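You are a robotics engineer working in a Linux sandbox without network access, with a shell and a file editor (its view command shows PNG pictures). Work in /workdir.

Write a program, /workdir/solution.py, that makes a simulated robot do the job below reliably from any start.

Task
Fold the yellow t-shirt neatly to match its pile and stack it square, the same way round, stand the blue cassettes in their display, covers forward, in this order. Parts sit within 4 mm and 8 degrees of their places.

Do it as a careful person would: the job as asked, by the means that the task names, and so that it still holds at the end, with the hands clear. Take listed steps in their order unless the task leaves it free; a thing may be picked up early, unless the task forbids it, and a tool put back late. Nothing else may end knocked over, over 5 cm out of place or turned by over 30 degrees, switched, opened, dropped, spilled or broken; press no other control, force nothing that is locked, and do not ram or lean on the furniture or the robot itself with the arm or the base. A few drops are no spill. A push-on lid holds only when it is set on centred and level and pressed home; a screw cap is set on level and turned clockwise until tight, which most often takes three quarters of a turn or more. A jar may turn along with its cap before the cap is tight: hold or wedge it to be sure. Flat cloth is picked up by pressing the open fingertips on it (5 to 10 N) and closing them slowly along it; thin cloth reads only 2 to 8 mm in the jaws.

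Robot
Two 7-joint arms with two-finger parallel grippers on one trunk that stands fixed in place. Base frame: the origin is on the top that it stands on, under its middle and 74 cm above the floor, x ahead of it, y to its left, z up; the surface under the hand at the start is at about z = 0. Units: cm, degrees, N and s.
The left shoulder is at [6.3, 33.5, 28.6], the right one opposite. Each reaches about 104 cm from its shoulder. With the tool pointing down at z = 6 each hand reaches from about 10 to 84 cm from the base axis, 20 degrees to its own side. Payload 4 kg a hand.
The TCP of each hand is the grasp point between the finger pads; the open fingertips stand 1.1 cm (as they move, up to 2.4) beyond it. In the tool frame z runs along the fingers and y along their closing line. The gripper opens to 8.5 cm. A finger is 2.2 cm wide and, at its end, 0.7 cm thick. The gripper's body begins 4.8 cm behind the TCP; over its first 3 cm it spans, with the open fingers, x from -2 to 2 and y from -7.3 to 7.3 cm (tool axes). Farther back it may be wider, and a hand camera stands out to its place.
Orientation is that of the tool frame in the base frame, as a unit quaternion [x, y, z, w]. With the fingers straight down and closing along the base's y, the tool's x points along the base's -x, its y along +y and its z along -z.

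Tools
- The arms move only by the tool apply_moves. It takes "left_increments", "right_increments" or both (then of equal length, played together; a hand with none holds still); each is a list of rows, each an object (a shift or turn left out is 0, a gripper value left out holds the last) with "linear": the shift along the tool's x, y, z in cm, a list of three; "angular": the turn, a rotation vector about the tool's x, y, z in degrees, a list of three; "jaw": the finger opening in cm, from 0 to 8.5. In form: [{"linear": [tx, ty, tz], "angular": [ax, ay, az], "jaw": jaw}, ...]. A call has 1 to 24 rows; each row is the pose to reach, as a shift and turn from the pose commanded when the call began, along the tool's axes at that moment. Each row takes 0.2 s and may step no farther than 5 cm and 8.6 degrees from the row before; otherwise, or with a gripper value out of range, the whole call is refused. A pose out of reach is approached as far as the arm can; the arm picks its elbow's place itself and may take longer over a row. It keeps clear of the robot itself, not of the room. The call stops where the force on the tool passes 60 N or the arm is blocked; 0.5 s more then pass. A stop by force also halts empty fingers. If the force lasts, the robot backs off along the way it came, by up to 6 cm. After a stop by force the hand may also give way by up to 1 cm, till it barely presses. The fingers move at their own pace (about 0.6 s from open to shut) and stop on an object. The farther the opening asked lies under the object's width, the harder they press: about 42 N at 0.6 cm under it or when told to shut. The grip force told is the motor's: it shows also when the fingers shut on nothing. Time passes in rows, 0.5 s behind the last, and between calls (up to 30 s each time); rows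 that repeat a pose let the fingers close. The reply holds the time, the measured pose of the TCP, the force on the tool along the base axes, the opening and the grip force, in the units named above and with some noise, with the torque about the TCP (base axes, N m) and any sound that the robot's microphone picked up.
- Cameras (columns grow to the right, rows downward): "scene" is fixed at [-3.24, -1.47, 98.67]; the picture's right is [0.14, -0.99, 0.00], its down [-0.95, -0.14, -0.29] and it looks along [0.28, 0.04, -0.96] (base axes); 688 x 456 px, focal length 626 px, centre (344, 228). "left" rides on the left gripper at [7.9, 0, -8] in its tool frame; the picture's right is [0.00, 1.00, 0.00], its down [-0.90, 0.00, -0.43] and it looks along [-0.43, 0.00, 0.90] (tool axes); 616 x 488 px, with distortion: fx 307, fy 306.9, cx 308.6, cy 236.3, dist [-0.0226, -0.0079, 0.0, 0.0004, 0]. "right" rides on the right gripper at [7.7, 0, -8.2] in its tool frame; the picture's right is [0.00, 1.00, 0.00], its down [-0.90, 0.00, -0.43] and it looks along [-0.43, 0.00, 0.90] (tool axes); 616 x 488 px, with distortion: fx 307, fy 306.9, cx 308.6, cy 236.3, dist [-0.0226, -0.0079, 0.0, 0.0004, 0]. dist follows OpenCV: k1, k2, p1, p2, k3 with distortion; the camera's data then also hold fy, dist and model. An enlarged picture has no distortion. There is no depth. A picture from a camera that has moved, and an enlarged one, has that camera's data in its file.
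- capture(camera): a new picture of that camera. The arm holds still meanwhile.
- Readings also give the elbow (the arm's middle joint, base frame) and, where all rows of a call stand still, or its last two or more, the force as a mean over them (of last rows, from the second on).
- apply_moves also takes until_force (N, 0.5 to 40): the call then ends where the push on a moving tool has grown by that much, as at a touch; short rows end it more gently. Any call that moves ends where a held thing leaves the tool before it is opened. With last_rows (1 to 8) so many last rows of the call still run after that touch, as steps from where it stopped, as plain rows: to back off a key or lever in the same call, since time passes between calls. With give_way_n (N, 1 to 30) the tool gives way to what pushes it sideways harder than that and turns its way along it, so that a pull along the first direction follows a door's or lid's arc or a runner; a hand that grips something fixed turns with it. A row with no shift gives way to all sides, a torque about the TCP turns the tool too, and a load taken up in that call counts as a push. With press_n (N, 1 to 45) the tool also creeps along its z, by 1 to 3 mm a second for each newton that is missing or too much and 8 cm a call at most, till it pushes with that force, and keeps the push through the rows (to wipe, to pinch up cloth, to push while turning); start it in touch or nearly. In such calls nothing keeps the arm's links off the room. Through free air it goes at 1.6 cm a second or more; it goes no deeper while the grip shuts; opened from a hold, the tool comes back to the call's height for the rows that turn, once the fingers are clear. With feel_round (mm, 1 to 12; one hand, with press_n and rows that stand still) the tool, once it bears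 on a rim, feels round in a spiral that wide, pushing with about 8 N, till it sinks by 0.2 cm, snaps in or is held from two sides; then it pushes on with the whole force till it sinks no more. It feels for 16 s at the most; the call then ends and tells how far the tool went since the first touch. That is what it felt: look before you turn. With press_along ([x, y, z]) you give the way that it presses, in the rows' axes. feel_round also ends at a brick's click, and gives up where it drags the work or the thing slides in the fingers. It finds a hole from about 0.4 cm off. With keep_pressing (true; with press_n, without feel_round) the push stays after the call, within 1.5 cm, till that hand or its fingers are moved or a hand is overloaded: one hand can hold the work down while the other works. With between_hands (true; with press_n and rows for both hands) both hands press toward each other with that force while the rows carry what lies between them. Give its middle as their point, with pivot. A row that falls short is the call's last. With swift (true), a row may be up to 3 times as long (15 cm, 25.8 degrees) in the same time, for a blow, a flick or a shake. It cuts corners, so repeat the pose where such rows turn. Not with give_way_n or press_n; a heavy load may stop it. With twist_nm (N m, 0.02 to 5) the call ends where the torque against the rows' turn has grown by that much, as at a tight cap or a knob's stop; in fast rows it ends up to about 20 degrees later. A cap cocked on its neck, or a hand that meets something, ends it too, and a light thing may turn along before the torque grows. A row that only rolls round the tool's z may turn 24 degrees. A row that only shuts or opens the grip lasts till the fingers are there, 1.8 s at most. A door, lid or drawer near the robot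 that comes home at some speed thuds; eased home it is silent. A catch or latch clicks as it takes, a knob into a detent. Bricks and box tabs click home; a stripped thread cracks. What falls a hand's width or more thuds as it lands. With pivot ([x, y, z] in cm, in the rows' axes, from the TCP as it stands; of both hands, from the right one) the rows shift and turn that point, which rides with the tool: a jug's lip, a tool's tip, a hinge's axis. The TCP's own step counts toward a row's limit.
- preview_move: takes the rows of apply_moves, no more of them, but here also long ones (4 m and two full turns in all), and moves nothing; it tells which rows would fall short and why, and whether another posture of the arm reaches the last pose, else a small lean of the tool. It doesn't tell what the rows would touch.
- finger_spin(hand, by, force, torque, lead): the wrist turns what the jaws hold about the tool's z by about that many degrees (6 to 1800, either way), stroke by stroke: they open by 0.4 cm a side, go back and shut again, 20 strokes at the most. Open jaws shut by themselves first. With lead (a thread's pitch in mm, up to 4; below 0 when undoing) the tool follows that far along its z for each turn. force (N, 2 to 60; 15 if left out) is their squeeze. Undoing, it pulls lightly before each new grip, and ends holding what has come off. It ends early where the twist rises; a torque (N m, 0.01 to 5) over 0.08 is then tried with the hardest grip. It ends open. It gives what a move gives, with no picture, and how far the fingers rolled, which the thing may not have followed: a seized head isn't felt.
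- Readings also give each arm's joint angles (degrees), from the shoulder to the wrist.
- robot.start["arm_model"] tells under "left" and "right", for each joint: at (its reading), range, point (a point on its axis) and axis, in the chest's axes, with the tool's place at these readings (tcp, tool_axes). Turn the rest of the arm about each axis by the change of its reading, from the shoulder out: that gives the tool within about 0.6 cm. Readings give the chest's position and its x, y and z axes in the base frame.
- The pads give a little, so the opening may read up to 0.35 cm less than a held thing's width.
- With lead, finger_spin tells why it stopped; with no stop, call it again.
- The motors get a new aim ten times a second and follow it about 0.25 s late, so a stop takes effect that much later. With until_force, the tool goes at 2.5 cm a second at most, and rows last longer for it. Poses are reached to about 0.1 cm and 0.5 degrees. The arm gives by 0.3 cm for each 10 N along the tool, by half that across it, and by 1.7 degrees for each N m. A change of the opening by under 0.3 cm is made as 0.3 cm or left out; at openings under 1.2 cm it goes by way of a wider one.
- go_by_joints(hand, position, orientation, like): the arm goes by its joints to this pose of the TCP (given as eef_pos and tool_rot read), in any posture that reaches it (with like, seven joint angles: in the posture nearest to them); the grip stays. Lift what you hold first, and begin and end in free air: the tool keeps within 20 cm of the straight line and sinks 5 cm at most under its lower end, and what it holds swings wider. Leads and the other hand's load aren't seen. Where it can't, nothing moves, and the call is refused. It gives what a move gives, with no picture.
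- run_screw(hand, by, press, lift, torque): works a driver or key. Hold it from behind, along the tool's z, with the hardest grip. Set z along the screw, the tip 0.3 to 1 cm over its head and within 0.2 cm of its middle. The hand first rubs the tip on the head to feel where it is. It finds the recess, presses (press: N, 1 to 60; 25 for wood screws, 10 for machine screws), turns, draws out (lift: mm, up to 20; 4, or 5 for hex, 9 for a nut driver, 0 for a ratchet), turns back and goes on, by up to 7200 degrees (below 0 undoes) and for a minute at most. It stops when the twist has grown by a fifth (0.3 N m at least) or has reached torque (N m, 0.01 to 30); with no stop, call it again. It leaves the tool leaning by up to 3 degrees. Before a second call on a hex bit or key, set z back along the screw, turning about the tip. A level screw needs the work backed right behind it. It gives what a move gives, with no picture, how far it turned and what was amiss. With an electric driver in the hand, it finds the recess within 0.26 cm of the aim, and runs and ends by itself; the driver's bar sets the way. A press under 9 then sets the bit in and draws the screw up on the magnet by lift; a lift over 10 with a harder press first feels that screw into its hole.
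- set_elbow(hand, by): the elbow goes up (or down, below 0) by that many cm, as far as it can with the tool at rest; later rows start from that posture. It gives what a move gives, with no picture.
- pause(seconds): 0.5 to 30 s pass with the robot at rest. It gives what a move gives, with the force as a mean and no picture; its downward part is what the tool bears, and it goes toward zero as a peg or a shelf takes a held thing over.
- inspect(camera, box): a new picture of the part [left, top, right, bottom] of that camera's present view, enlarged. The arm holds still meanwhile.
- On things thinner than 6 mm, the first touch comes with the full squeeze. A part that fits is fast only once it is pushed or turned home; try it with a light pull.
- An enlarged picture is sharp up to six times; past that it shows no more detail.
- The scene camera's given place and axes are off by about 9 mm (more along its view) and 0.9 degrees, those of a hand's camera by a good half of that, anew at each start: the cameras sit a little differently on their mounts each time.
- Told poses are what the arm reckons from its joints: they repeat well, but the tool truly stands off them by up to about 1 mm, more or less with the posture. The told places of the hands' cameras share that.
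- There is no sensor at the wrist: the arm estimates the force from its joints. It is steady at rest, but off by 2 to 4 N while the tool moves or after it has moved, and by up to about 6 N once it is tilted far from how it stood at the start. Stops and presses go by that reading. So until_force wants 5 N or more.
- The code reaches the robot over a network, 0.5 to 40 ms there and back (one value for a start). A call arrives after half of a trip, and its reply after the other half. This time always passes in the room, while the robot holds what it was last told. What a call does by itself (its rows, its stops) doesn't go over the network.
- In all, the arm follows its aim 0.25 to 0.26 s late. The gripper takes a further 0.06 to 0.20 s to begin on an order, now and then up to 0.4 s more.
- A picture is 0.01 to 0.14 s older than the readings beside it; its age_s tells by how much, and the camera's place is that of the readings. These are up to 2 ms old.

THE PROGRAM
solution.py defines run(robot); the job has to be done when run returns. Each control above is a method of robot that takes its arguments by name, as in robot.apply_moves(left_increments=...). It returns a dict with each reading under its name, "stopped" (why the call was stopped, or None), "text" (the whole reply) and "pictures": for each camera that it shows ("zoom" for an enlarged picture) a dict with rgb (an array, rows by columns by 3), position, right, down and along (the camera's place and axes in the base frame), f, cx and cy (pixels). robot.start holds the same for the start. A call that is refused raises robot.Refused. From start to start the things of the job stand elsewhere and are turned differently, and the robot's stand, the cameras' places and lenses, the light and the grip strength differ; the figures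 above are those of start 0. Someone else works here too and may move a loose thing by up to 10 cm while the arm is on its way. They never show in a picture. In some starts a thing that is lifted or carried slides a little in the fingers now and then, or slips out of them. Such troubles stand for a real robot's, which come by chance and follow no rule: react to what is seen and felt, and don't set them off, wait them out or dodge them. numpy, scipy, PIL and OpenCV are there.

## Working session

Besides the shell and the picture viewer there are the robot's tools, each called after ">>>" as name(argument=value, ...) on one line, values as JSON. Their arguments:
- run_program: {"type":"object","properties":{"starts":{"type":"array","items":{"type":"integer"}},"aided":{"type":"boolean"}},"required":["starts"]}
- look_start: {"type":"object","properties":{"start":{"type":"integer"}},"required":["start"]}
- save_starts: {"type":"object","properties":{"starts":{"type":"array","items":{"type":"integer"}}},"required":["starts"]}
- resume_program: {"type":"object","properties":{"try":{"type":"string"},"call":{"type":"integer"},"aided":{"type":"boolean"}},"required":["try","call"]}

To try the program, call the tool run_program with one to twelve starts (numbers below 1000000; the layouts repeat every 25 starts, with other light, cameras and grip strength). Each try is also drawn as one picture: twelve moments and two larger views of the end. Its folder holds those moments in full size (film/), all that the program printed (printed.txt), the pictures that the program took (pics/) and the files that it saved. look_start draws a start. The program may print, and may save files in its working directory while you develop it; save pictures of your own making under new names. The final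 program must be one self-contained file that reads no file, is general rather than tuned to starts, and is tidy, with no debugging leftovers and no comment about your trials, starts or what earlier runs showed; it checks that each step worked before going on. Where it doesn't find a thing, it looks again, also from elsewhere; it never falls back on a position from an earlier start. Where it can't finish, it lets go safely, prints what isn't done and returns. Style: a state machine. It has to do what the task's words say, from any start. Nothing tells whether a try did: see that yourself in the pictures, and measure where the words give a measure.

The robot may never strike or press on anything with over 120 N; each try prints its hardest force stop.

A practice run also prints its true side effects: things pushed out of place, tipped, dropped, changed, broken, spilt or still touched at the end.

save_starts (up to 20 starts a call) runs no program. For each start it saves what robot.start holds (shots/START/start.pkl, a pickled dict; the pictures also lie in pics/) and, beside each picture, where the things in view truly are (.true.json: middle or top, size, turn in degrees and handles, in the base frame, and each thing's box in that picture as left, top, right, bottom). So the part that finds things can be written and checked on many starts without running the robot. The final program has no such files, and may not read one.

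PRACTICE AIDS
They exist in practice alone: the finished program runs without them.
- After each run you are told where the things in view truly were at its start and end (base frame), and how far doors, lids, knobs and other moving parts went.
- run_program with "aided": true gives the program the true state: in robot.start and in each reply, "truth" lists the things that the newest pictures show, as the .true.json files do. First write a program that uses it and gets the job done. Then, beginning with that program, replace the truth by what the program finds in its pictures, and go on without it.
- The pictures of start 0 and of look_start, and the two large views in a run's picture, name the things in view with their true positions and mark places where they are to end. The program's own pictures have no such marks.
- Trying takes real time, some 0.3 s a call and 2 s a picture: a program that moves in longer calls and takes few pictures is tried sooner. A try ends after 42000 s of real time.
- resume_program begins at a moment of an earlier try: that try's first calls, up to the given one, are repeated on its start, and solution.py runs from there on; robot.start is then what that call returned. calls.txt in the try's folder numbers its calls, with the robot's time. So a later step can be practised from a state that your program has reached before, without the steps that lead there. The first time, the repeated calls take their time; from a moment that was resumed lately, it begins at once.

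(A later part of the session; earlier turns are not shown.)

```bash
cd /workdir; cat dev/job0.py dev/dbg.py dev/var.py dev/mkvar.py
```

```text
# ---------------------------------------------------------------- the job

class Trouble(Exception):
    """A step did not work; the state machine lets go and looks again."""


MOST_VISITS = 16                # to one state, before the job is given up
PARKED = pose((40, -52), 28, -30)       # the right hand while the left one works alone
FREE_SPOTS = [(37, 1), (37, 7), (37, 13)]       # bare table beside the display
CALIBRATION_VIEWS = [(0, 23, -180, 15), (-6, 24, -200, 0), (-7, 24, -90, 0), (0, 22, -90, 25), (9, 23, -90, 0), (4, 21, -30, 0)]
WAITING = pose((30, -20), 24, 60)       # the right hand while the left one looks at the shirt
SHIRT_VIEWS = [((37, 16, 0), 52, 0, 2), ((16, 16, 0), 55, 0, -20), ((48, 16, 0), 50, 0, 12)]
PILE_VIEWS = [(29, 55), (40, 55), (18, 55), (29, 42)]
ASIDE = pose((26, 56), 36, 0)           # the left hand while the right one works alone
TABLE_MAP = (29, 16, 0.4), (34, 56)
WORK_AREA = (29.5, 17, 0.4), (19.5, 24)         # where both hands can pinch cloth
SPREAD = frame([12, 11.5, 0], 10)               # the spread shirt
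STRIP = frame([30.5, 37, 0], -90)               # the shirt while its sides are folded
FOLDED_WIDTH, FOLDED_LENGTH = 17.5, 22.8        # between the lines at which the shirt is pinched to fold it
STAND_VIEWS = [(30, -19), (30, -4), (30, -34), (14, -19), (44, -19), (37, 10)]


class Job:
    """The state machine. Each state is a method that returns the next state, or None at the end."""

    def __init__(self, robot):
        self.robot, self.arms = robot, Arms(robot)
        self.mount, self.calibrated = np.eye(4), False
        self.stand, self.filled, self.seated = frame([22, -20, 0]), [], set()
        self.cassette = self.held = None
        self.pile = self.panel = self.face = None
        self.ends, self.stretched = [], False
        self.pictures, self.spreadings, self.survey = [], 0, self.survey_pile
        self.free_spots = itertools.cycle(FREE_SPOTS)
        self.visits = Counter()
        self.undone = ["the t-shirt is not stacked", "the cassettes are not all in the display"]
        self.recovery = self.prepare

    def run(self):
        state = self.prepare
        while state and self.visits[state.__name__] < MOST_VISITS:
            self.visits[state.__name__] += 1
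            note('STATE', state.__name__)
            try:
                state = state()
            except (Trouble, self.robot.Refused) as trouble:
                print(f"{state.__name__}: {trouble}")
                note('TROUBLE', trouble)
                state = self.recovery
        for step in [self.recovery] * bool(state) + [self.clear_hands]:
            with contextlib.suppress(Trouble, self.robot.Refused):
                step()
        print("Not done: " + "; ".join(self.undone) if self.undone else "Done.")

    # ---- shared steps

    def move(self, paths, step=4.7, **options):
        if not self.arms.go(paths, step, **options):
            raise Trouble(self.arms.reading["stopped"] or "a hand fell short of its goal")

    def left(self, *path, **options):
        self.move({"left": list(path)}, **options)

    def touch(self, goal, force=6, step=0.5):
        """Moves the left hand toward the goal till it touches something. True if it did."""
        return not self.arms.go({"left": [goal]}, step, until_force=force)

    def jaw(self, opening):
        self.arms.play({"left": [(self.arms.at["left"], opening)] * 2})
        return self.arms.width("left")

    def travel(self, goal, height, **options):
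        """Takes the left hand to the goal, crossing over at `height` or above."""
        at = self.arms.at["left"]
        self.left(up(at, max(0, height - at[2])), up(goal, max(0, height - goal[2])), goal, **options)

    def look(self, point, distance, cam, slant=0, jaw=8.5):
        if self.arms.at["left"][2] < 14:
            self.left(up(self.arms.at["left"], 16 - self.arms.at["left"][2]))
        self.arms.go({"left": [sight(np.array(point, float), distance, cam, slant)]}, jaw=jaw)
        return self.arms.picture(self.mount)

    def hand(self):
        return hand_frame(self.arms.measured("left"))

    # ---- getting ready

    def prepare(self):
        """Brings both arms into the posture with the elbow up."""
        waiting = [("right", PARKED), ("left", pose((30, 10), 32, -30))]
        for hand, goal in waiting:
            try:
                self.arms.repost(hand, goal)
            except self.robot.Refused:
                if len(waiting) < 4:
                    waiting.append((hand, goal))
        self.recovery = self.let_go
        self.calibrate()
        return self.survey_pile

    def calibrate(self):
        """Finds the stand, and from views of it from several sides how the left camera truly sits."""
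        samples = edge_samples(stand_lines([]))
        for x, y in STAND_VIEWS:
            picture = self.look((x, y, 6), 34, -90)
            first = find_stand(picture, [], (-1.5, 0, 1.5))
            if first is None:
                continue
            views = [(picture, samples, first)]
            for aside, distance, cam, slant in CALIBRATION_VIEWS:
                picture = self.look((*first[:2, 3] + aside * unit(cam + 90), 5.5), distance, cam, slant)
                views.append((picture, samples, find_stand(picture, [], (-1.5, 0, 1.5))))
            views = [view for view in views if view[2] is not None]
            stand, mount, met = fit_edges(views, levelled(first), [2, 2, 0, 0, 0, 3], np.ones(6))
            note('calibrated', len(views), met, difference(np.eye(4), mount), difference(np.eye(4), stand))
            if len(views) > 3 and met > 0.75:
                self.stand, self.mount, self.calibrated = stand, mount, True
                return


import pickle, time
np.set_printoptions(precision=2, suppress=True, linewidth=200)
T0, COUNT, LOG, NOW = time.time(), Counter(), open('log.txt', 'w'), ['start']
def note(*a):
    if a[0] == 'STATE': NOW[0] = a[1]
    print(*a, file=LOG, flush=True)
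_play, _picture = Arms.play, Arms.picture
def play(self, rows, **o):
    ok = _play(self, rows, **o); L = self.reading; COUNT['calls'] += 1
    note('  .', 't', L['t'], 'real %.0f' % (time.time() - T0), *[f"{h[0]} {np.round(self.measured(h), 1).tolist()} w{L[h + '_grip_width']} e{np.round(L[h + '_elbow']).astype(int).tolist()}" for h in rows], (L['stopped'] or '')[:90], '' if ok else 'EARLY',
         *[l[:140] for l in L['text'].split('\n') if l and not l.startswith(('left_', 'right_', 'chest', 't:', 'left joints allow', 'right joints allow', 'taken', 'stopped'))])
    if time.time() - T0 > REAL or L['t'] > TMAX or COUNT['calls'] > 900: raise Kill()
    return ok
def picture(self, mount):
    p = _picture(self, mount); COUNT['pic'] += 1; name = '%02d_%s' % (COUNT['pic'], NOW[0])
    pickle.dump((dict(self.reading['pictures']['left']), self.reading.get('truth'), mount, {h: self.measured(h) for h in HANDS}), open(name + '.pkl', 'wb'))
    note('  pic', name)
    return p
Arms.play, Arms.picture = play, picture
TMAX, REAL = 300, 3600
class Kill(BaseException): pass
def run(robot):
    try: Job(robot).run()
    except Kill: print('killed in', NOW[0])
def snap(self, cam, tag=''):
    r = self.robot.capture(camera=cam); COUNT['pic'] += 1
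    pickle.dump((dict(r['pictures'][cam]), r.get('truth')), open('%02d_%s_%s%s.pk' % (COUNT['pic'], NOW[0], cam, tag), 'wb'))
_carry = Job.carry
def carry(self, *a, **o):
    _carry(self, *a, **o)
    if len(a) > 1 and len(a[0]) == 2:
        snap(self, 'scene')
Job.carry = carry

VARIANTS = {(45.0, 9.4, 29.6, 37.2, -27.1, 35.4): {'jaw': 6, 'force': 7, 'inset': 1.6, 'lift': 0, 'turn': (13.5, 12.5)}, (45.9, 3.4, 37.5, 44.1, -31.7, 27.9): {'jaw': 6, 'force': 7, 'inset': 2.4, 'lift': 0, 'turn': (17, 14.5)}, (45.5, 6.5, 37.5, 42.4, -34.1, 29.3): {'jaw': 8.4, 'force': 7, 'inset': 1.6, 'lift': 0, 'turn': (20, 13.5)}, (45.2, 8.6, 26.5, 36.0, -28.7, 34.3): {'jaw': 8.4, 'force': 7, 'inset': 2.4, 'lift': 0, 'turn': (17, 14.5)}, (46.0, 0.2, 37.5, 42.3, -42.4, 36.2): {'jaw': 6, 'force': 15, 'inset': 1.6, 'lift': 0, 'turn': (17, 14.5)}, (45.8, 4.2, 37.5, 41.2, -42.4, 36.1): {'jaw': 6, 'force': 15, 'inset': 2.4, 'lift': 0, 'turn': (20, 13.5)}, (45.4, 7.6, 32.0, 51.1, -39.2, 31.2): {'jaw': 8.4, 'force': 15, 'inset': 1.6, 'lift': 0, 'turn': (17, 14.5)}, (53.7, 8.5, 29.0, 47.9, -38.9, 30.1): {'jaw': 8.4, 'force': 15, 'inset': 2.4, 'lift': 0, 'turn': (13.5, 12.5)}, (54.3, 2.7, 30.6, 40.8, -35.9, 34.3): {'jaw': 4, 'force': 22, 'inset': 2.4, 'lift': 0, 'turn': (20, 13.5)}, (45.3, 8.0, 37.3, 54.7, -42.0, 27.0): {'jaw': 4, 'force': 7, 'inset': 2.4, 'lift': 0, 'turn': (17, 14.5)}, (45.3, 8.1, 28.0, 45.0, -43.8, 30.3): {'jaw': 7, 'force': 4, 'inset': 2.0, 'lift': 0, 'turn': (20, 13.5)}, (46.0, 1.5, 37.5, 44.0, -32.0, 31.3): {'jaw': 5, 'force': 7, 'inset': 2.0, 'lift': 4, 'turn': (17, 14.5)}}
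V = {}
_init = Job.__init__
def init(self, robot):
    V.update(VARIANTS[min(VARIANTS, key=lambda k: norm(np.subtract(k, list(robot.start['left_eef_pos']) + list(robot.start['right_eef_pos']))))]); note('V', V); _init(self, robot)
Job.__init__ = init

TMAX, REAL = 520, 7500
def cross_pinch(self, goals):
    goals = {hand: leaned(hand, goal, unit(goal[3]))[0] for hand, goal in goals.items()}
    jaw = V['jaw']; over = 2 - 1.37 * (jaw / 8.5) ** 2.6
    self.move({hand: [up(self.arms.at[hand], max(0, 18 - self.arms.at[hand][2])), up(goal, 17), up(goal, over)] for hand, goal in goals.items()}, jaw=jaw)
    for k in range(2):
        self.gather(HANDS, jaw, V['force'])
        self.arms.play({h: [(up(goals[h], 1.2), 0)] * 2 for h in HANDS})
        note('layers', k, [self.arms.width(h) for h in HANDS]); snap(self, 'right', 'pinch'); snap(self, 'left', 'pinch')
        if min(self.arms.width(h) for h in HANDS) > 0.6 or k == 1:
            break
        if V['lift']:
            self.move({h: [up(goals[h], V['lift'] + 1), up(goals[h], 1.5)] for h in HANDS}, 2)
        self.arms.play({h: [(up(goals[h], over), jaw)] * 4 for h in HANDS})
        snap(self, 'right', 'open')
    self.move({h: [up(goals[h], 9)] for h in HANDS}); snap(self, 'right', 'lifted')
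    return jaw / 2 * (1 + 0.15 * k)
Job.cross_pinch = cross_pinch
_first = Job.fold_first_side
def fold_first_side(self):
    if self.visits['unstack_shirt']: raise Kill()
    return _first(self)
Job.fold_first_side = fold_first_side
# mkvar.py: writes the variant table keyed by the start's left hand position
import pickle,numpy as np
def table(variants):
    return 'VARIANTS = '+repr({tuple(np.round(pickle.load(open(f'/workdir/shots/{s}/start.pkl','rb'))['left_eef_pos']+pickle.load(open(f'/workdir/shots/{s}/start.pkl','rb'))['right_eef_pos'],1).tolist()):v for s,v in variants.items()})+'''
V = {}
_init = Job.__init__
def init(self, robot):
    V.update(VARIANTS[min(VARIANTS, key=lambda k: norm(np.subtract(k, list(robot.start['left_eef_pos']) + list(robot.start['right_eef_pos']))))]); note('V', V); _init(self, robot)
Job.__init__ = init
'''
```

```bash
cd /workdir; cat dev/job1.py
```

```text
    # ---- handling cloth

    def holds_cloth(self, hand):
        return 0.07 < self.arms.width(hand) < 2.2

    def half_span(self):
        return norm(self.arms.at["left"][:2] - self.arms.at["right"][:2]) / 2

    def check_hold(self, hands):
        if not all(self.holds_cloth(hand) for hand in hands):
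            raise Trouble("a hand does not hold the cloth")

    def pinch(self, goals, over=1.5, opening=4):
        """Presses the open fingertips on the cloth and shuts them along it. A hand that stays empty tries again."""
        goals = {hand: leaned(hand, goal, unit(goal[3]))[0] for hand, goal in goals.items()}
        self.move({hand: [up(self.arms.at[hand], max(0, 18 - self.arms.at[hand][2])), up(goal, 17), up(goal, over)]
                   for hand, goal in goals.items()}, jaw=opening)
        empty = list(goals)
        for force in (7, 9.5, 6):
            self.gather(empty, opening, force)
            empty = [hand for hand in empty if not self.holds_cloth(hand)]
            if not empty:
                return
            self.arms.play({hand: [(up(goals[hand], over), opening)] * 3 for hand in empty})
        self.arms.play({hand: [(self.arms.at[hand], 4)] * 2 for hand in goals})
        raise Trouble("the fingers do not catch the cloth")

    def gather(self, hands, opening, force):
        jaws = [None] * 7 + list(np.arange(opening - 1.1, 0.5, -1.05)) + [0, 0]
        self.arms.play({hand: [(self.arms.at[hand], jaw) for jaw in jaws] for hand in hands}, press_n=force)

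    def carry(self, *stops, **options):
        self.move(paths(*stops), **options)
        self.check_hold(stops[0])

    def lay(self, *stops, step=3.6, onward=(0, 0)):
        """Trails the cloth along the stops and lets go at the last one.
        The open fingers go `onward` as they rise, which brushes the pinched edge flat."""
        rows = self.arms.rows(paths(*stops), step)
        ends = {hand: row[-1][0] for hand, row in rows.items()}
        brushed = {hand: end + [*onward, 1.5, 0, 0, 0] for hand, end in ends.items()}
        away = self.arms.rows({hand: [stop, up(stop, 6)] for hand, stop in brushed.items()}, [1.8, 3.5], ends)
        if not self.arms.play({hand: rows[hand] + [(end, None), (end, 2.5)] + away[hand] for hand, end in ends.items()}):
            raise Trouble(self.arms.reading["stopped"] or "a hand fell short of its goal")

    def withdraw(self):
        """Takes the right hand out of the view, while the left one rises."""
        left, right = (self.arms.at[hand] for hand in HANDS)
        self.arms.go({"left": [up(left, max(0, 22 - left[2])), pose(0.5 * (left[:2] + (34, 24)), max(left[2], 34), left[3] / 2)],
                      "right": [up(right, max(0, 20 - right[2])), WAITING]}, jaw=4)

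    def trailing(self, hand, height):
        """The stops at which one hand lets the shirt hang free, and then trails it out with its lowest corner last."""
        at = self.arms.at[hand]
        return [{hand: stop} for stop in (up(at, max(0, 25 - at[2])), pose((45, 32), 56, -20), pose((41, 8), 32, -35),
                                          pose((38, 0), height, -50))]

    def trail(self, hand):
        self.ends, self.stretched, self.survey = [], False, self.survey_shirt
        self.lay(*self.trailing(hand, 4))
        self.ends = [self.arms.at[hand][:2]]

    def see_shirt(self, area=TABLE_MAP):
        """Maps the shirt on the table, from as many views as that takes."""
        pictures, cloth = [], None
        pile = [(x, y, z) for x in (-1.5, self.pile.length + 1.5) for y in (-11, 11) for z in (0, PILE_TOP + 0.5)]
        for view in SHIRT_VIEWS:
            picture = self.look(*view)
            picture.clear &= 1 - picture.covered(self.pile.frame, pile)
            pictures.append(picture)
            cloth = see_cloth(pictures, *area)
            if cloth and cloth.whole:
                break
        if cloth is None:
            raise Trouble("the t-shirt is not to be seen")
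        self.pictures = pictures
        return cloth

    def see_pile(self, height):
        """Maps the pile from straight above its middle."""
        for place in ([] if self.pile is None else [on(self.pile.frame, self.pile.length / 2, 0)]) + PILE_VIEWS:
            for _ in range(3):
                cloth = see_cloth([self.look((*place, height), 48, 0)], (*place, height), (20, 18))
                if cloth is None:
                    break
                middle = (cloth.outline.min(axis=0) + cloth.outline.max(axis=0)) / 2
                if cloth.whole and norm(middle - place) < 4 and find_packet(cloth):
                    return cloth
                place = middle
        raise Trouble("the pile is not to be seen")

    def let_go(self):
        """After a trouble: lays down what is still held, and looks again."""
        holding = [hand for hand in HANDS if self.holds_cloth(hand) and self.arms.at[hand][2] > 4][-1:]
        for hand, aside in (("right", PARKED), ("left", ASIDE)):
            if hand not in holding:
                at = self.arms.at[hand]
                self.arms.play({hand: [(at, 4)] * 2})
                self.arms.go({hand: [up(at, max(0, 20 - at[2])), aside]})
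        for hand in holding:
            self.trail(hand)
        return self.survey

    # ---- the t-shirt

    def survey_pile(self):
        self.pile = find_packet(self.see_pile(PILE_TOP - 1.5))
        note('pile', difference(np.eye(4), self.pile.frame)[[0, 1, 5]], np.array(self.pile[1:]))
        return self.survey_shirt

    def survey_shirt(self):
        """Sees how far the shirt is spread, and picks the step that takes it further."""
        self.survey = self.survey_shirt
        self.withdraw()
        cloth = self.see_shirt()
        found = find_hem(cloth)
        if found is None:
            return self.open_shirt
        hem, width = found
        body = fit_panel(cloth, heading(hem[:2, 0]), 21)
        flat = abs(body.width - BODY_WIDTH) < 2 and body.flaw < 1.5 and body.length > BODY_LENGTH - 2.5
        self.face = len(cloth.printed) * CELL ** 2 > 20 if flat else face_up(cloth, hem)
        note('body', flat, self.face, difference(np.eye(4), body.frame)[[0, 1, 5]], np.array(body[1:]), width)
        if flat and self.face and (abs(difference(SPREAD, body.frame)) < [5, 7, 1, 1, 1, 20]).all():
            self.panel = body
            return self.fold_first_side
        self.panel = Panel(hem, width, 0, 0)
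        return self.spread_shirt if self.spreadings < 2 and self.hem_grips() else self.open_shirt

    def open_shirt(self):
        """Takes the shirt by two far corners: in a fresh heap those farthest apart; after a full stretch the one that hung
        lowest and the end farther from it; otherwise one corner, and then the one that hangs lowest from it."""
        cloth, fresh = see_cloth(self.pictures, *WORK_AREA), self.visits["open_shirt"] == 1
        if cloth is None:
            raise Trouble("the t-shirt is out of reach")
        first = min(far_pair(cloth), key=lambda corner: corner.place[1]) if fresh else lowest_corner(cloth, self.ends)
        ends, stretched = self.ends, self.stretched
        self.ends, self.stretched, self.spreadings = [], False, 0
        note('open', fresh, stretched, first.place, ends)
        cam = nearest_turn(first.outward, -20 if first.place[1] > 0 else 90, 180)
        grips = {"right": pose(first.place - 1.7 * unit(first.outward), 0, cam)}
        if stretched:
            end = max(ends, key=lambda place: norm(place - first.place))
            second = min(some_corners(cloth), key=lambda corner: norm(corner.place - end) + 0.03 * corner.angle)
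        else:
            self.left(ASIDE)
            self.pinch(grips)
            drag = [{"right": pose(first.place, 4, cam)}, {"right": pose((38, 0), 9, -50)}]
            self.carry(*(drag if fresh else self.trailing("right", 9)), step=3.5)
            second, grips = lowest_corner(self.see_shirt(WORK_AREA), [self.arms.at["right"][:2]]), {}
        self.pinch(grips | {"left": pose(second.place - 1.7 * unit(second.outward), 0, -22)})
        return self.stretch_shirt

    def stretch_shirt(self):
        """Stretches the shirt between the hands and lays it down. Held by its cuffs, it bares its hem."""
        middle, line, cams = np.array([30, 5]), 165, (-180, -180)
        self.carry({"left": up(self.arms.at["left"], 12), "right": pose((42, 0), 14, -35)},
                   both(middle, line, np.clip(self.half_span() + 2, 14, 20), 32, cams))
        self.arms.go(paths(both(middle, line, 29, 32, cams)), 0.5, until_force=5)
        self.check_hold(HANDS)
        half = self.half_span() - 0.7
        note('span', 2 * self.half_span())
        stops = [both(middle + way * unit(73), line, min(half, span), z, cams)
                 for way, span, z in ((8, half, 25), (18, half - 1.5, 16), (26, 19, 8))]
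        stops.append(both((36, 35.8), 170, min(half, 12.5), 2.5, cams))
        self.lay(*stops)
        self.ends, self.stretched = [stop[:2] for stop in stops[-1].values()], half > 20.5
        return self.survey_shirt

    def hem_grips(self):
        """The middle, line and half span of the grips on the hem that bring the print on top; None if out of reach."""
        hem, half = self.panel.frame, self.panel.width / 2 - 0.8
        line = nearest_turn(heading(hem[:2, 0]) + (90 if self.face else -90), 80)
        left, right = (grip[:2] for grip in both(on(hem, 0.8, 0), line, half, 0, (0, 0)).values())
        if -35 < line < 195 and norm(right - SHOULDER["left"][:2]) > 18 and max(left[0], right[0]) < 50.5:
            return on(hem, 0.8, 0), line, half
        return None

    def spread_shirt(self):
        """Lifts the shirt by the corners of its hem, and drags it in over the table's edge with the print on top."""
        (middle, line, half), cams, square = self.hem_grips(), (-180, 0), heading(SPREAD[:2, 1])
        self.ends, self.stretched, self.spreadings = [], False, self.spreadings + 1
        self.pinch(both(middle, line, half, 0, cams))
        self.carry(both(np.clip(on(self.panel.frame, 6, 0), (22, 10), (48, 24)), line, half, 22, cams),
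                   both((39, 17), 0.65 * line + 0.35 * square, half, 38, cams),
                   both((45, 19), 0.3 * line + 0.7 * square, half, 42, cams),
                   *(both((x, 18), 92, half, z, cams) for x, z in ((55, 40), (58, 22))))
        self.lay(*(both(on(SPREAD, way, 0), square, half - slack, z, cams, (-lean, 0))
                   for way, slack, z, lean in ((36, 0, 6, 0), (12, 0, 3, 0), (2, 0, 2, 22), (0, 0.5, 0.8, 26))),
                 onward=-3 * SPREAD[:2, 0])
        return self.survey_shirt

    def fold_first_side(self):
        """Lifts the shirt along the line of its right fold, and drags it in over the table's edge with that side under."""
        fold = self.panel.frame @ frame([1.6, -8.2, 0])
        half, cams = min(18.5, (48 - fold[0, 3]) / fold[0, 0] / 2), (-180, 0)
        line = heading(fold[:2, 0]) + 180
        self.pinch(both(on(fold, half, 0), line, half, 0, cams))
        y = STRIP[1, 3] - 1.6 - half
        self.carry(both(on(fold, half, 7), line, half, 14, cams), both(on(fold, half + 3, 14), line - 5, half, 30, cams),
                   both((48, y), 125, half, 31, cams), both((57, y), 90, half, 29, cams), both((57, y), 90, half, 19, cams))
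        self.lay(*(both((x, y), 90, half - slack, z, cams, (-lean, 0))
                   for x, slack, z, lean in ((46, 0, 16, 0), (38, 0, 11, 0), (27.3, 0, 4, 20), (23.3, 0.3, 0.8, 28))),
                 onward=(-3, 0))
        return self.survey_strip

    def survey_strip(self):
        """Measures the shirt after a fold along its length."""
        self.survey = self.survey_strip
        self.withdraw()
        cloth = self.see_shirt()
        self.panel = strip = fit_panel(cloth, heading(STRIP[:2, 0]), 20)
        right, left = np.percentile(local(strip.frame, cloth.outline)[:, 1], (0, 100)) * [-1, 1] - strip.width / 2
        note('strip', difference(np.eye(4), strip.frame)[[0, 1, 5]], np.array(strip[1:]), right, left,
             np.median(local(strip.frame, cloth.printed), axis=0))
        if strip.flaw > 2.5 or right > 2.5 or abs(strip.length - BODY_LENGTH) > 4 or strip.width < FOLDED_WIDTH - 3.5:
            return self.open_shirt
        return self.stack_shirt if strip.width < FOLDED_WIDTH + 3 else self.fold_second_side

    def fold_second_side(self):
        """Lifts the shirt along the line of its left fold, and lays it back with that side under."""
        half, cams = 19.3, (-180, 0)
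        fold = self.panel.frame @ frame([1.6 + half, FOLDED_WIDTH - 0.6 - self.panel.width / 2, 0])
        line, outward = heading(fold[:2, 0]) + 180, fold[:2, 1]
        self.pinch(both(on(fold, 0, 0), line, half, 0, cams))
        far, high = V['turn']
        self.lay(*(both(on(fold, 0, way), line, half - slack, z, cams, lean * outward) for way, slack, z, lean in (
            (-4, 0, 7, 0), (-13, 0, high - 0.5, 0), (-far, 0, high, 0), (-12, 0, 11.5, 0), (-5, 0, 5, 20), (0.3, 0.3, 1, 28))),
            step=3, onward=3 * outward)
        return self.survey_strip

    def stack_shirt(self):
        """Lifts the strip across its middle, so that it doubles, and lays it on the pile with the collar on top."""
        self.pile = find_packet(self.see_pile(PILE_TOP - 1.5))
        cross = self.panel.frame @ frame([self.panel.length - FOLDED_LENGTH, 0, 0])
        half, cams, inward = max(6.4, self.panel.width / 2 - V['inset']), (-180, -180), (0, 22)
        line, pile = nearest_turn(heading(cross[:2, 0]) - 90, 180), self.pile.frame
        across, away = nearest_turn(heading(pile[:2, 0]) - 90, 90), -pile[:2, 0]
        held = self.cross_pinch(both(on(cross, 0, 0), line, half, 0, cams, inward=(0, 17)))
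        self.carry(both(on(cross, 0, 0), line, half, 14, cams, inward=(0, 17)),
                   both(on(cross, -6, 0), line - 5, half, 30, cams, inward=(0, 17)),
                   both((28, 42), (line + across) / 2, half, 31, cams, (-12, 0), (0, 18)),
                   both(on(pile, 24, 0), across, half, 29, cams, -27 * away, inward))
        self.survey = self.survey_stack
        self.lay(*(both(on(pile, way, 0), across, half, PILE_TOP + z, cams, lean * away, inward) for way, z, lean in (
            (23.3, FOLDED_LENGTH + 1 - held, -27), (held + 10.3, 11.5, -3), (held + 2.3, 4.4, 20), (held - 0.5, 1.7, 30))),
            step=3, onward=(held + 1) * away)
        return self.survey_stack

    def survey_stack(self):
        """Compares the outline of the stack with that of the pile before."""
        self.withdraw()
        cloth = self.see_pile(PILE_TOP + 0.8)
        along, across = local(self.pile.frame, cloth.outline).T
        note('stack', along.min(), along.max(), across.min(), across.max(), np.median(local(self.pile.frame, cloth.printed), axis=0))
        if self.visits["survey_stack"] == 1:
            return self.unstack_shirt
        self.undone.pop(0)
        return None

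    def unstack_shirt(self):
        """Takes the shirt off the pile again, by its shoulder."""
        self.arms.go({"right": [PARKED]})
        self.pinch({"left": pose(on(self.pile.frame, self.pile.length - 6, 5), PILE_TOP + 1, 0)}, over=2)
        self.trail("left")
        return self.survey_shirt
```

```bash
cd /workdir; cat dev/cloth.py
```

```text
# ---------------------------------------------------------------- the t-shirt and its pile
# A shirt's frame lies in the middle of its hem, or of its folded end, with x toward the collar.

CELL = 0.2                      # of a map of the cloth
BODY_WIDTH, BODY_LENGTH = 31.2, 44.5
PILE_TOP = 5.1

Cloth = namedtuple("Cloth", "points outline printed whole")
Corner = namedtuple("Corner", "place outward angle index")
Panel = namedtuple("Panel", "frame width length flaw")


def local(thing, points):
    return (np.asarray(points) - thing[:2, 3]) @ thing[:2, :2]


def on(thing, x, y):
    return thing[:2, 3] + thing[:2, :2] @ [x, y]


def see_cloth(pictures, middle, half):
    """The largest piece of yellow cloth within `half` of `middle`, mapped at that height; or None."""
    warm = red = seen = 0
    for picture in pictures:
        layers = [picture.view(image, frame(middle), half, CELL) for image in (picture.warm, picture.red, picture.clear)]
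        warm, red, seen = (np.where(seen, old, new) for old, new in zip((warm, red, seen), layers))
    places = np.array(middle[:2]) + CELL * (np.moveaxis(np.indices(seen.shape), 0, -1) - np.array(seen.shape) // 2)
    yellow = ((warm + 0.5 * red > 0.42) & (warm > 0.25) & (red > -0.05) & (seen > 0)).astype(np.uint8)
    yellow = cv2.morphologyEx(cv2.morphologyEx(yellow, cv2.MORPH_CLOSE, np.ones((3, 3))), cv2.MORPH_OPEN, np.ones((3, 3)))
    outline = max(cv2.findContours(yellow, cv2.RETR_EXTERNAL, cv2.CHAIN_APPROX_NONE)[0], key=cv2.contourArea, default=None)
    if outline is None or cv2.contourArea(outline) * CELL ** 2 < 25:
        return None
    mask = cv2.drawContours(np.zeros_like(yellow), [outline], 0, 1, -1)
    inner = cv2.erode(mask, np.ones((7, 7))) > 0
    printed = inner & (red - warm > np.median((red - warm)[mask > 0]) + 0.13) & (red > np.median(red[mask > 0]) + 0.05)
    whole = not (cv2.dilate(mask, np.ones((7, 7))) > seen).any()
    return Cloth(places[mask > 0], places[outline[:, 0, 1], outline[:, 0, 0]], places[printed], whole)


def corners(cloth, reach=2.2):
    """The jutting corners of the outline, each with the heading in which it points."""
    count, line = int(reach / CELL), cloth.outline
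    before, after = (np.roll(line, shift, axis=0) - line for shift in (count, -count))
    turning = np.sign(cv2.contourArea(line.astype(np.float32), True))
    angle = np.degrees(np.arctan2(turning * (after[:, 0] * before[:, 1] - after[:, 1] * before[:, 0]),
                                  (before * after).sum(axis=1))) % 360 + 1e-6 * np.arange(len(line))
    sharpest = np.min([np.roll(angle, shift) for shift in range(-count, count + 1)], axis=0)
    return [Corner(line[k], heading(-before[k] / norm(before[k]) - after[k] / norm(after[k])), angle[k], k)
            for k in np.flatnonzero((angle <= sharpest) & (angle < 145))]


def spread_from(corner, place):
    """How well a corner serves to pull the cloth away from that place: the farther and sharper, the better."""
    return norm(corner.place - place) - 0.03 * corner.angle


def some_corners(cloth):
    """The corners of the cloth or, where it has too few, points all round it."""
    found = corners(cloth)
    return found if len(found) > 1 else [Corner(place, heading(place - cloth.points.mean(axis=0)), 180, 0)
                                         for place in cloth.outline[::10]]


def far_pair(cloth):
    """The two corners that lie farthest apart."""
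    return max(itertools.combinations(some_corners(cloth), 2), key=lambda c: spread_from(c[0], c[1].place) - 0.03 * c[1].angle)


def lowest_corner(cloth, ends):
    """The corner that hung lowest while the cloth was held at `ends`, where it has just been let go."""
    ends = ends or [cloth.points.mean(axis=0)]
    chord = np.linspace(ends[0], ends[-1], 20)
    return max(some_corners(cloth), key=lambda corner: min(spread_from(corner, place) for place in chord))


def find_hem(cloth):
    """The frame and the length of the edge that is most like the hem, or None:
    straight between two square corners, as long as the body is wide, and far from the print."""
    best, line = (6, None), cloth.outline
    for first, second in itertools.permutations(corners(cloth, 3), 2):
        chord = second.place - first.place
        between = np.roll(line, -first.index, axis=0)[:(second.index - first.index) % len(line) + 1]
        hem = frame([*(first.place + second.place) / 2, 0], heading(chord) + 90)
        hem = hem if np.median(local(hem, cloth.points)[:, 0]) > 0 else hem @ TURNED
        bow = abs(local(hem, between)[:, 0]).max()
        cost = abs(norm(chord) - BODY_WIDTH + 0.7) + 2 * bow + (abs(first.angle - 90) + abs(second.angle - 90)) / 40
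        cost += 3 * ((local(hem, cloth.printed)[:, 0] < 9).sum() * CELL ** 2 > 5)
        if cost < best[0] and norm(chord) > BODY_WIDTH - 3.5:
            best = cost, (hem, norm(chord))
    note('hem', round(best[0], 1))
    return best[1]


def fit_panel(cloth, yaw, reach):
    """The part of the cloth that has two straight sides for `reach` from the end at which it begins along yaw.
    Its flaw is the most that these sides stray from two parallel lines."""
    for _ in range(3):
        axes = frame([0, 0, 0], yaw)
        along, across = local(axes, cloth.points).T
        stations = np.percentile(along, 0.5) + np.arange(3, reach)
        sides = np.array([[pick(across[abs(along - min(s, along.max())) < CELL]) for s in stations] for pick in (np.min, np.max)])
        half = len(stations) // 2
        yaw += math.degrees(math.atan(np.median(sides[:, half:2 * half] - sides[:, :half]) / half))
    right, left = np.median(sides, axis=1)
    middle = (left + right) / 2
    end = np.median([along[abs(across - middle - k * (left - right) / 12) < CELL].min(initial=99) for k in range(-5, 6)])
    return Panel(axes @ frame([end, middle, 0]), left - right + CELL, along.max() - end + CELL,
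                 abs(sides - [[right], [left]]).max())


def face_up(cloth, hem):
    """Whether the side with the print is on top at the hem: the broad lettering then lies before the round logo."""
    along, across = local(hem, cloth.printed).T
    if len(along) * CELL ** 2 < 6:
        return False
    aside = abs(across - np.median(across))
    broad = (aside > 4.6) & (aside < 8.5)
    note('face', len(along) * CELL ** 2, broad.sum() * CELL ** 2, np.median(along[broad]) if broad.any() else 0, np.median(along[aside < 3]))
    return broad.sum() * CELL ** 2 > 1.5 and np.median(along[broad]) < np.percentile(along[aside < 3], 55)


def find_packet(cloth):
    """The panel of a folded shirt. Its print lies nearer to the folded end than to the collar."""
    middle, _, angle = cv2.minAreaRect(cloth.outline.astype(np.float32))
    if len(cloth.printed) * CELL ** 2 < 15:
        return None
    return fit_panel(cloth, nearest_turn(angle, heading(middle - cloth.printed.mean(axis=0)), 90), 17)


def both(middle, line, half, z, cams, lean=(0, 0), inward=(0, 0)):
    """The poses of two hands on a line that runs from the right one to the left one; `cams` count from that line."""
    return {hand: pose(np.add(middle, side * half * unit(line)), z, line + cam, np.subtract(lean, side * tilt * unit(line)))
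            for hand, side, cam, tilt in zip(HANDS, (1, -1), cams, inward)}


def paths(*stops):
    return {hand: [stop[hand] for stop in stops] for hand in stops[0]}
```

```bash
cd /workdir; cat dev/tape.py dev/job2.py
```

```text
# ---------------------------------------------------------------- the stand and the cassettes
# The stand's frame lies on the table under its middle, with x toward its front. A cassette's frame
# lies in its middle, with y toward its cover and z toward its spine.

BOARD_TOP = 0.9
POCKETS = [(6.3 - 4.2 * k, 3.05 + 1.61 * k) for k in range(4)]      # x of the middle, z of the rim
POCKET_HALF, POCKET_DEPTH = (0.98, 5.59), 1.55
STAND_CORNERS = [(x + dx, y, top) for x, z in POCKETS for dx in (-2.1, 2.1) for y in (-6.4, 6.4) for top in (BOARD_TOP, z)]
CASSETTE_HALF = np.array([5.45, 0.85, 3.5])
CASSETTE_CORNERS = np.array(list(itertools.product((-1, 1), repeat=3))) * CASSETTE_HALF
LABEL_HALF = (5.16, 0.70)
LABEL_LINES = rectangle(0, 0, 3.5, *LABEL_HALF, 1)
STRIPE_LINES = [Line(0, 0.405, 3.5, 4.6, 1, -1), Line(0, 0.578, 3.5, 4.6, 1, 1)]
FAR_SPINE, NEAR_SPINE = edge_samples(LABEL_LINES[:3]), edge_samples(LABEL_LINES[:3] + STRIPE_LINES)
TURNED = frame([0, 0, 0], 180)
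GRIP_DEPTH, GRIP_LEAN = 2.8, 8      # of the fingertips under a cassette's spine; of the hand along it
LEFT_AZIMUTH = -55              # the way in which the left arm reaches to the display


def seat(pocket):
    """The frame of a cassette that stands in a pocket, in the stand's frame."""
    x, rim = POCKETS[pocket]
    return frame([x, 0, rim - POCKET_DEPTH + CASSETTE_HALF[2]], -90)


def entry(side):
    """The way into a pocket, in the seat's frame: one end dips and feels across for the pocket,
    slides up to the pocket's end, and then the other end comes down."""
    way = [(0.45, 0.35, -0.5, 7), (0.45, 0.35, 0, 7), (0.45, 0.35, 0.2, 7), (0.45, 0.2, 0.22, 7), (0.45, 0.07, 0.24, 7),
           (0.45, -0.07, 0.26, 7), (0.45, -0.2, 0.28, 7), (0.45, -0.35, 0.3, 7), (0.45, -0.35, 0.32, 7), (0.45, -0.1, 0.4, 7),
           (0.45, 0.1, 0.5, 7), (0.2, 0.1, 0.6, 7), (-0.15, 0, 0.7, 7), (-0.15, 0, 0.75, 7), (-0.2, 0, 0.85, 5),
           (-0.2, 0, 1, 2.5), (0, 0, 1.15, 0)]
    corner = CASSETTE_HALF * [1, 0, 1]
    return [frame(np.array([along, side * across, POCKET_DEPTH - depth]) - corner, 0, -tilt) @ frame(corner)
            for along, across, depth, tilt in way]


def stand_lines(filled):
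    """The rims of the empty pockets and the labels in the filled ones."""
    return [line for k, (x, rim) in enumerate(POCKETS) for line in (
        rectangle(x, 0, seat(k)[2, 3] + CASSETTE_HALF[2], *LABEL_HALF[::-1], 1) if k in filled
        else rectangle(x, 0, rim, *POCKET_HALF, -1))]


def wood(picture):
    return ((abs(picture.red - 0.23) < 0.15) & (abs(picture.warm - 0.1) < 0.17)).astype(np.uint8)


def find_stand(picture, filled, heights=(0,)):
    """The stand's frame as it seems in one picture, or None."""
    brown = cv2.morphologyEx(wood(picture) & (picture.shade > 3.7), cv2.MORPH_OPEN, np.ones((3, 3), np.uint8)) & picture.clear
    count, parts, sizes, _ = cv2.connectedComponentsWithStats(cv2.dilate(brown, np.ones((25, 25), np.uint8)))
    if count < 2:
        return None
    brown &= parts == 1 + sizes[1:, cv2.CC_STAT_AREA].argmax()
    x, y, _ = picture.on_level(np.argwhere(brown).mean(axis=0)[::-1], 5.0)
    lines = stand_lines(filled)
    found = search(picture, lines, [frame([x, y, z], yaw) for yaw in range(-48, 49, 4) for z in heights], (7, 6), keep=3)
    _, stand = max(found[:30], key=lambda pair: pair[0] - 1.5 * (
        brown > picture.covered(pair[1], STAND_CORNERS)).sum() / brown.sum())
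    stand, met = fit(picture, edge_samples(lines), stand, [1, 1, 1, 1, 1, 2] if len(heights) > 1 else [1, 1, 0.1, 0, 0, 2])
    return stand if met > 0.5 else None


def pocket_empty(picture, stand, pocket):
    x, rim = POCKETS[pocket]
    met = fit(picture, edge_samples(rectangle(x, 0, rim, *POCKET_HALF, -1)), stand, [0.05, 0.05, 0, 0, 0, 0], (2,))[1]
    note('empty', met)
    return met > 0.5


def stands_in(place, cassette):
    return (abs(difference(place, cassette)) < [0.6, 0.7, 0.35, 5, 3, 5]).all()


def along_spine(y):
    return [(x, y, CASSETTE_HALF[2]) for x in np.linspace(-4.8, 4.8, 20)]


def facing(picture, cassette):
    """The cassette's frame, turned if need be so that the label's blue stripe lies on the side of y."""
    sides = [np.median(picture.values(picture.warm, cassette, along_spine(y))) for y in (-0.5, 0.5)]
    return cassette if sides[1] <= sides[0] else cassette @ TURNED


def far_spine(picture, guess, height_slack):
    """The frame of a level cassette seen from afar near the guess, or None: a white label in a dark border."""
    cassette, met = fit(picture, FAR_SPINE, facing(picture, guess), [1, 1, height_slack, 0, 0, 2], (4, 3, 2))
    margin, border = ([picture.values(picture.shade, cassette, along_spine(y)) for y in ys]
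                      for ys in ((-0.6, -0.5, -0.4), (-0.9, -0.8)))
    margin, border = np.max(margin, axis=0), np.min(border, axis=0)
    white = (np.percentile(margin, 15) > picture.table_shade and np.percentile(margin - border, 15) > 0.08
             and -0.19 < np.median(picture.values(picture.red, cassette, along_spine(-0.4))) < 0.08)
    note('far', round(met, 2), white, difference(guess, cassette))
    return cassette if met > 0.86 and white and norm(difference(guess, cassette)[:3]) < 1.5 else None


def find_spines(picture, known):
    """The frames of the cassettes that stand upright on the board or the table, apart from the known ones."""
    x, y, _ = picture.on_level((picture.lens[0, 2], picture.lens[1, 2] / 2), 7.5)
    guesses = [frame([x, y, floor + CASSETTE_HALF[2]], yaw) for yaw in range(-90, 90, 3) for floor in (BOARD_TOP, 0)]
    found = []
    for score, guess in search(picture, LABEL_LINES, guesses, (28, 28), 0.18, keep=5):
        if score > 0.6 and all((abs(difference(other, guess)[:2]) > [8, 1.5]).any() for other in known + found):
            cassette = far_spine(picture, guess, 0.5)
            found += [] if cassette is None else [cassette]
    return found


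def near_spine(picture, guess, half, turns=(np.eye(4),)):
    """The frame of a cassette seen from close by within `half` of the guess, perhaps tipped toward one end; or None."""
    clear = picture.clear
    picture.clear = clear | picture.covered(guess, CASSETTE_CORNERS[1::2] * [1.4, 1.5, 1])
    guesses = [guess @ frame([0, 0, z], yaw, pitch) for z in np.arange(-half[2], half[2] + 0.01, 0.25)
               for yaw in (-2, 0, 2) for pitch in range(-15, 16, 3)]
    fits = [fit(picture, NEAR_SPINE, cassette @ turn, [1, 0.5, 1, 0, 5, 1], (5, 4, 3, 2))
            for _, cassette in search(picture, LABEL_LINES, guesses, half[:2], 0.1)[:5] for turn in turns]
    picture.clear = clear
    cassette, met = max(fits, key=lambda pair: pair[1])
    note('spine', round(met, 2), difference(guess, cassette))
    return cassette if met > 0.8 and (abs(difference(guess, cassette)[:3]) < np.add(half, 0.7)).all() else None


def levelled(thing):
    return frame([*thing[:2, 3], 0], heading(thing[:2, 0]))


def spine_grip(cassette):
    """The hand pose that holds a cassette by its faces from the spine's side."""
    grips = [frame_pose(cassette @ turn @ frame([0, 0, CASSETTE_HALF[2] - GRIP_DEPTH], 0, -GRIP_LEAN), LEFT_AZIMUTH)
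             for turn in (np.eye(4), TURNED)]
    return grips[0] if abs(grips[0][3] - LEFT_AZIMUTH) < 150 else grips[1]


def in_jaws(held):
    """A cassette's frame in the hand's, as the flat jaws force it: midway between them and parallel to them."""
    along = held[:3, 0] * [1, 0, 1] / norm(held[[0, 2], 0])
    across = np.array([0, np.sign(held[1, 1]), 0])
    squared = frame(held[:3, 3] * [1, 0, 1])
    squared[:3, :3] = np.column_stack([along, across, np.cross(along, across)])
    return squared

    # ---- the cassettes

    def see_stand(self, picture):
        """Follows the stand in this picture, with the cassettes in it. False if it is not where it was."""
        clear = picture.clear
        for k in self.filled:
            place = self.stand @ seat(k)
            faces = picture.covered(place, CASSETTE_CORNERS) > picture.covered(place, CASSETTE_CORNERS[1::2] * [1.1, 1.5, 1])
            picture.clear = picture.clear & ~faces
        empty = [line for line in stand_lines(self.filled) if line in stand_lines([])]
        stand, met = fit(picture, edge_samples(empty or stand_lines(self.filled)), self.stand,
                         [0.5, 0.5, 0.02, 0, 0, 1], (5, 3, 2, 2))
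        picture.clear = clear
        note('stand', round(met, 2), difference(self.stand, stand))
        if met > 0.7:
            self.stand = levelled(stand)
        return met > 0.7

    def locate_stand(self):
        """Looks for the stand, first where it was. Returns the picture that shows it."""
        for x, y in [self.stand[:2, 3] + 3 * self.stand[:2, 0]] + STAND_VIEWS:
            picture = self.look((x, y, 8), 32, -90)
            if self.see_stand(picture):
                return picture
            for filled in [self.filled] + [list(range(count)) for count in range(5)]:
                stand = find_stand(picture, filled)
                if stand is not None:
                    self.stand = levelled(stand)
                    return picture
        raise Trouble("the display is not to be seen")

    def survey_cassettes(self):
        """Sees which pockets are filled and where the other cassettes are, and picks the next one."""
        picture = self.locate_stand()
        places = [self.stand @ seat(k) for k in range(len(POCKETS))]
        labels = [search(picture, LABEL_LINES, [up_by @ place for up_by in (np.eye(4), frame([0, 0, POCKET_DEPTH]))],
                         (0.5, 0.7), 0.1)[0] for place in places]
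        self.filled = [k for k, (score, _) in enumerate(labels) if score > 0.65]
        self.seated &= set(self.filled)
        loose = [facing(picture, labels[k][1]) for k in self.filled if k not in self.seated]
        if len(self.filled) == len(POCKETS) and not loose:
            self.undone.pop()
            return None
        for view in [None] + STAND_VIEWS:
            if not loose:
                picture = picture if view is None else self.look((*view, 8), 32, -90)
                loose = [cassette for cassette in find_spines(picture, [places[k] for k in self.filled])
                         if (abs(difference(self.stand, cassette)[:2]) > [8.4, 6.4]).any()]
        note('survey', self.filled, [difference(np.eye(4), c)[[0, 1, 2, 5]] for c in loose])
        if not loose:
            return self.seek_fallen
        self.cassette = max(loose, key=lambda c: c[1, 3] + 20 * min(
            [4] + [norm(c[:3, 3] - other[:3, 3]) for other in loose if other is not c]))
        return self.take_cassette

    def top(self):
        """The height of the highest thing in the stand."""
        return max([POCKETS[-1][1]] + [seat(k)[2, 3] + CASSETTE_HALF[2] for k in self.filled])

    def take_cassette(self):
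        """Grips the cassette by its faces from above, once a close look shows it still there."""
        for _ in range(4):
            self.travel(back(spine_grip(self.cassette), GRIP_DEPTH + 3.5), self.top() + 3, jaw=3.4)
            cassette = near_spine(self.arms.picture(self.mount), self.cassette, (1.5, 1.2, 1.0), (np.eye(4), TURNED))
            if cassette is None:
                raise Trouble("the cassette is no longer there")
            moved, self.cassette = abs(difference(self.cassette, cassette)), cassette
            if (moved < [0.7, 0.5, 1.5, 5, 5, 3]).all():
                break
        else:
            raise Trouble("the cassette's place is unclear")
        for k in self.filled:
            if stands_in(self.stand @ seat(k), cassette):
                self.seated.add(k)
                return self.survey_cassettes
        self.filled = [k for k in self.filled if norm(difference(self.stand @ seat(k), cassette)[:2]) > 1.5]
        self.left(back(spine_grip(cassette), GRIP_DEPTH + 1))
        if self.touch(spine_grip(cassette), 8):
            raise Trouble("the fingers met something beside the cassette")
        if abs(self.jaw(1.2) - 2 * CASSETTE_HALF[1]) > 0.3:
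            raise Trouble("the fingers did not shut on the cassette")
        self.held = in_jaws(np.linalg.inv(self.hand()) @ cassette)
        return self.insert_cassette

    def see_held(self):
        """Measures how the cassette sits in the fingers. Returns the picture, with the cassette masked."""
        picture, hand = self.arms.picture(self.mount), self.hand()
        cassette = near_spine(picture, hand @ in_jaws(self.held) @ frame([0, 0, -0.5]), (1.8, 0.4, 1.25))
        if cassette is None or self.arms.width("left") < 1.4:
            raise Trouble("the cassette is not rightly in the fingers")
        self.held = np.linalg.inv(hand) @ cassette
        note('held', difference(np.eye(4), self.held))
        picture.clear = picture.clear & (1 - picture.covered(cassette, CASSETTE_CORNERS * [1.03, 1.15, 1]))
        return picture

    def carrying(self, cassette):
        """The hand pose that brings the held cassette to this frame."""
        return frame_pose(cassette @ np.linalg.inv(self.held), LEFT_AZIMUTH)

    def insert_cassette(self):
        """Carries the cassette to the first empty pocket, sights both there, and works it in till it stands."""
        if self.held[0, 0] < 0:
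            return self.put_down
        pocket = min(set(range(len(POCKETS))) - set(self.filled))
        for side in (1, -1, 1):
            clearance = self.top() + 1.2 + CASSETTE_HALF[2] - seat(pocket)[2, 3]
            beside = self.carrying(self.stand @ frame([-4.2 if pocket < 2 else 4.2, 0, clearance]) @ seat(pocket))
            self.travel(beside, beside[2])
            picture = self.see_held()
            if not self.see_stand(picture) or not pocket_empty(picture, self.stand, pocket):
                raise Trouble("the empty pocket is not where it was")
            place = self.stand @ seat(pocket)
            self.travel(up(self.carrying(place), POCKET_DEPTH + 1.2), beside[2])
            self.see_held()
            way = [self.carrying(place @ step) for step in entry(side)]
            self.left(way[0])
            if self.arms.play({"left": [(step, None) for step in way[1:]]}, until_force=16):
                self.touch(up(way[-1], -1.1), step=0.4)
            self.see_held()
            note('down', difference(place, self.hand() @ self.held))
            if stands_in(place, self.hand() @ self.held):
                self.filled.append(pocket)
                self.seated.add(pocket)
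                self.release()
                return self.survey_cassettes
        raise Trouble("the cassette does not go into its pocket")

    def release(self):
        self.held = None
        self.jaw(min(8.5, max(2.8, self.arms.width("left") + 1.1)))
        self.left(back(self.arms.at["left"], 5))

    def put_down(self):
        """Stands a cassette that is still held on the free table, to be gripped anew, and draws the hand up."""
        held = self.held is not None and self.arms.width("left") > 1.4
        if held:
            self.cassette = frame([*next(self.free_spots), CASSETTE_HALF[2]])
            spot = self.carrying(self.cassette)
            self.travel(up(spot, 2.5), self.top() + 7)
            self.touch(up(spot, -2))
        self.release()
        return self.take_cassette if held else self.survey_cassettes

    def seek_fallen(self):
        for cam, slant in ((-90, 0), (-180, 25), (0, 20), (-90, 30)):
            self.look((38, -19, 2), 28, cam, slant)
        return None

    def clear_hands(self):
        """Opens both hands and takes them up and away from the things."""
        for hand, rest in (("right", PARKED), ("left", pose((34, 10), 30, -30))):
            at = self.arms.at[hand]
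            self.arms.go({hand: [up(at, max(0, 22 - at[2])), rest]}, jaw=4)


def run(robot):
    Job(robot).run()
```

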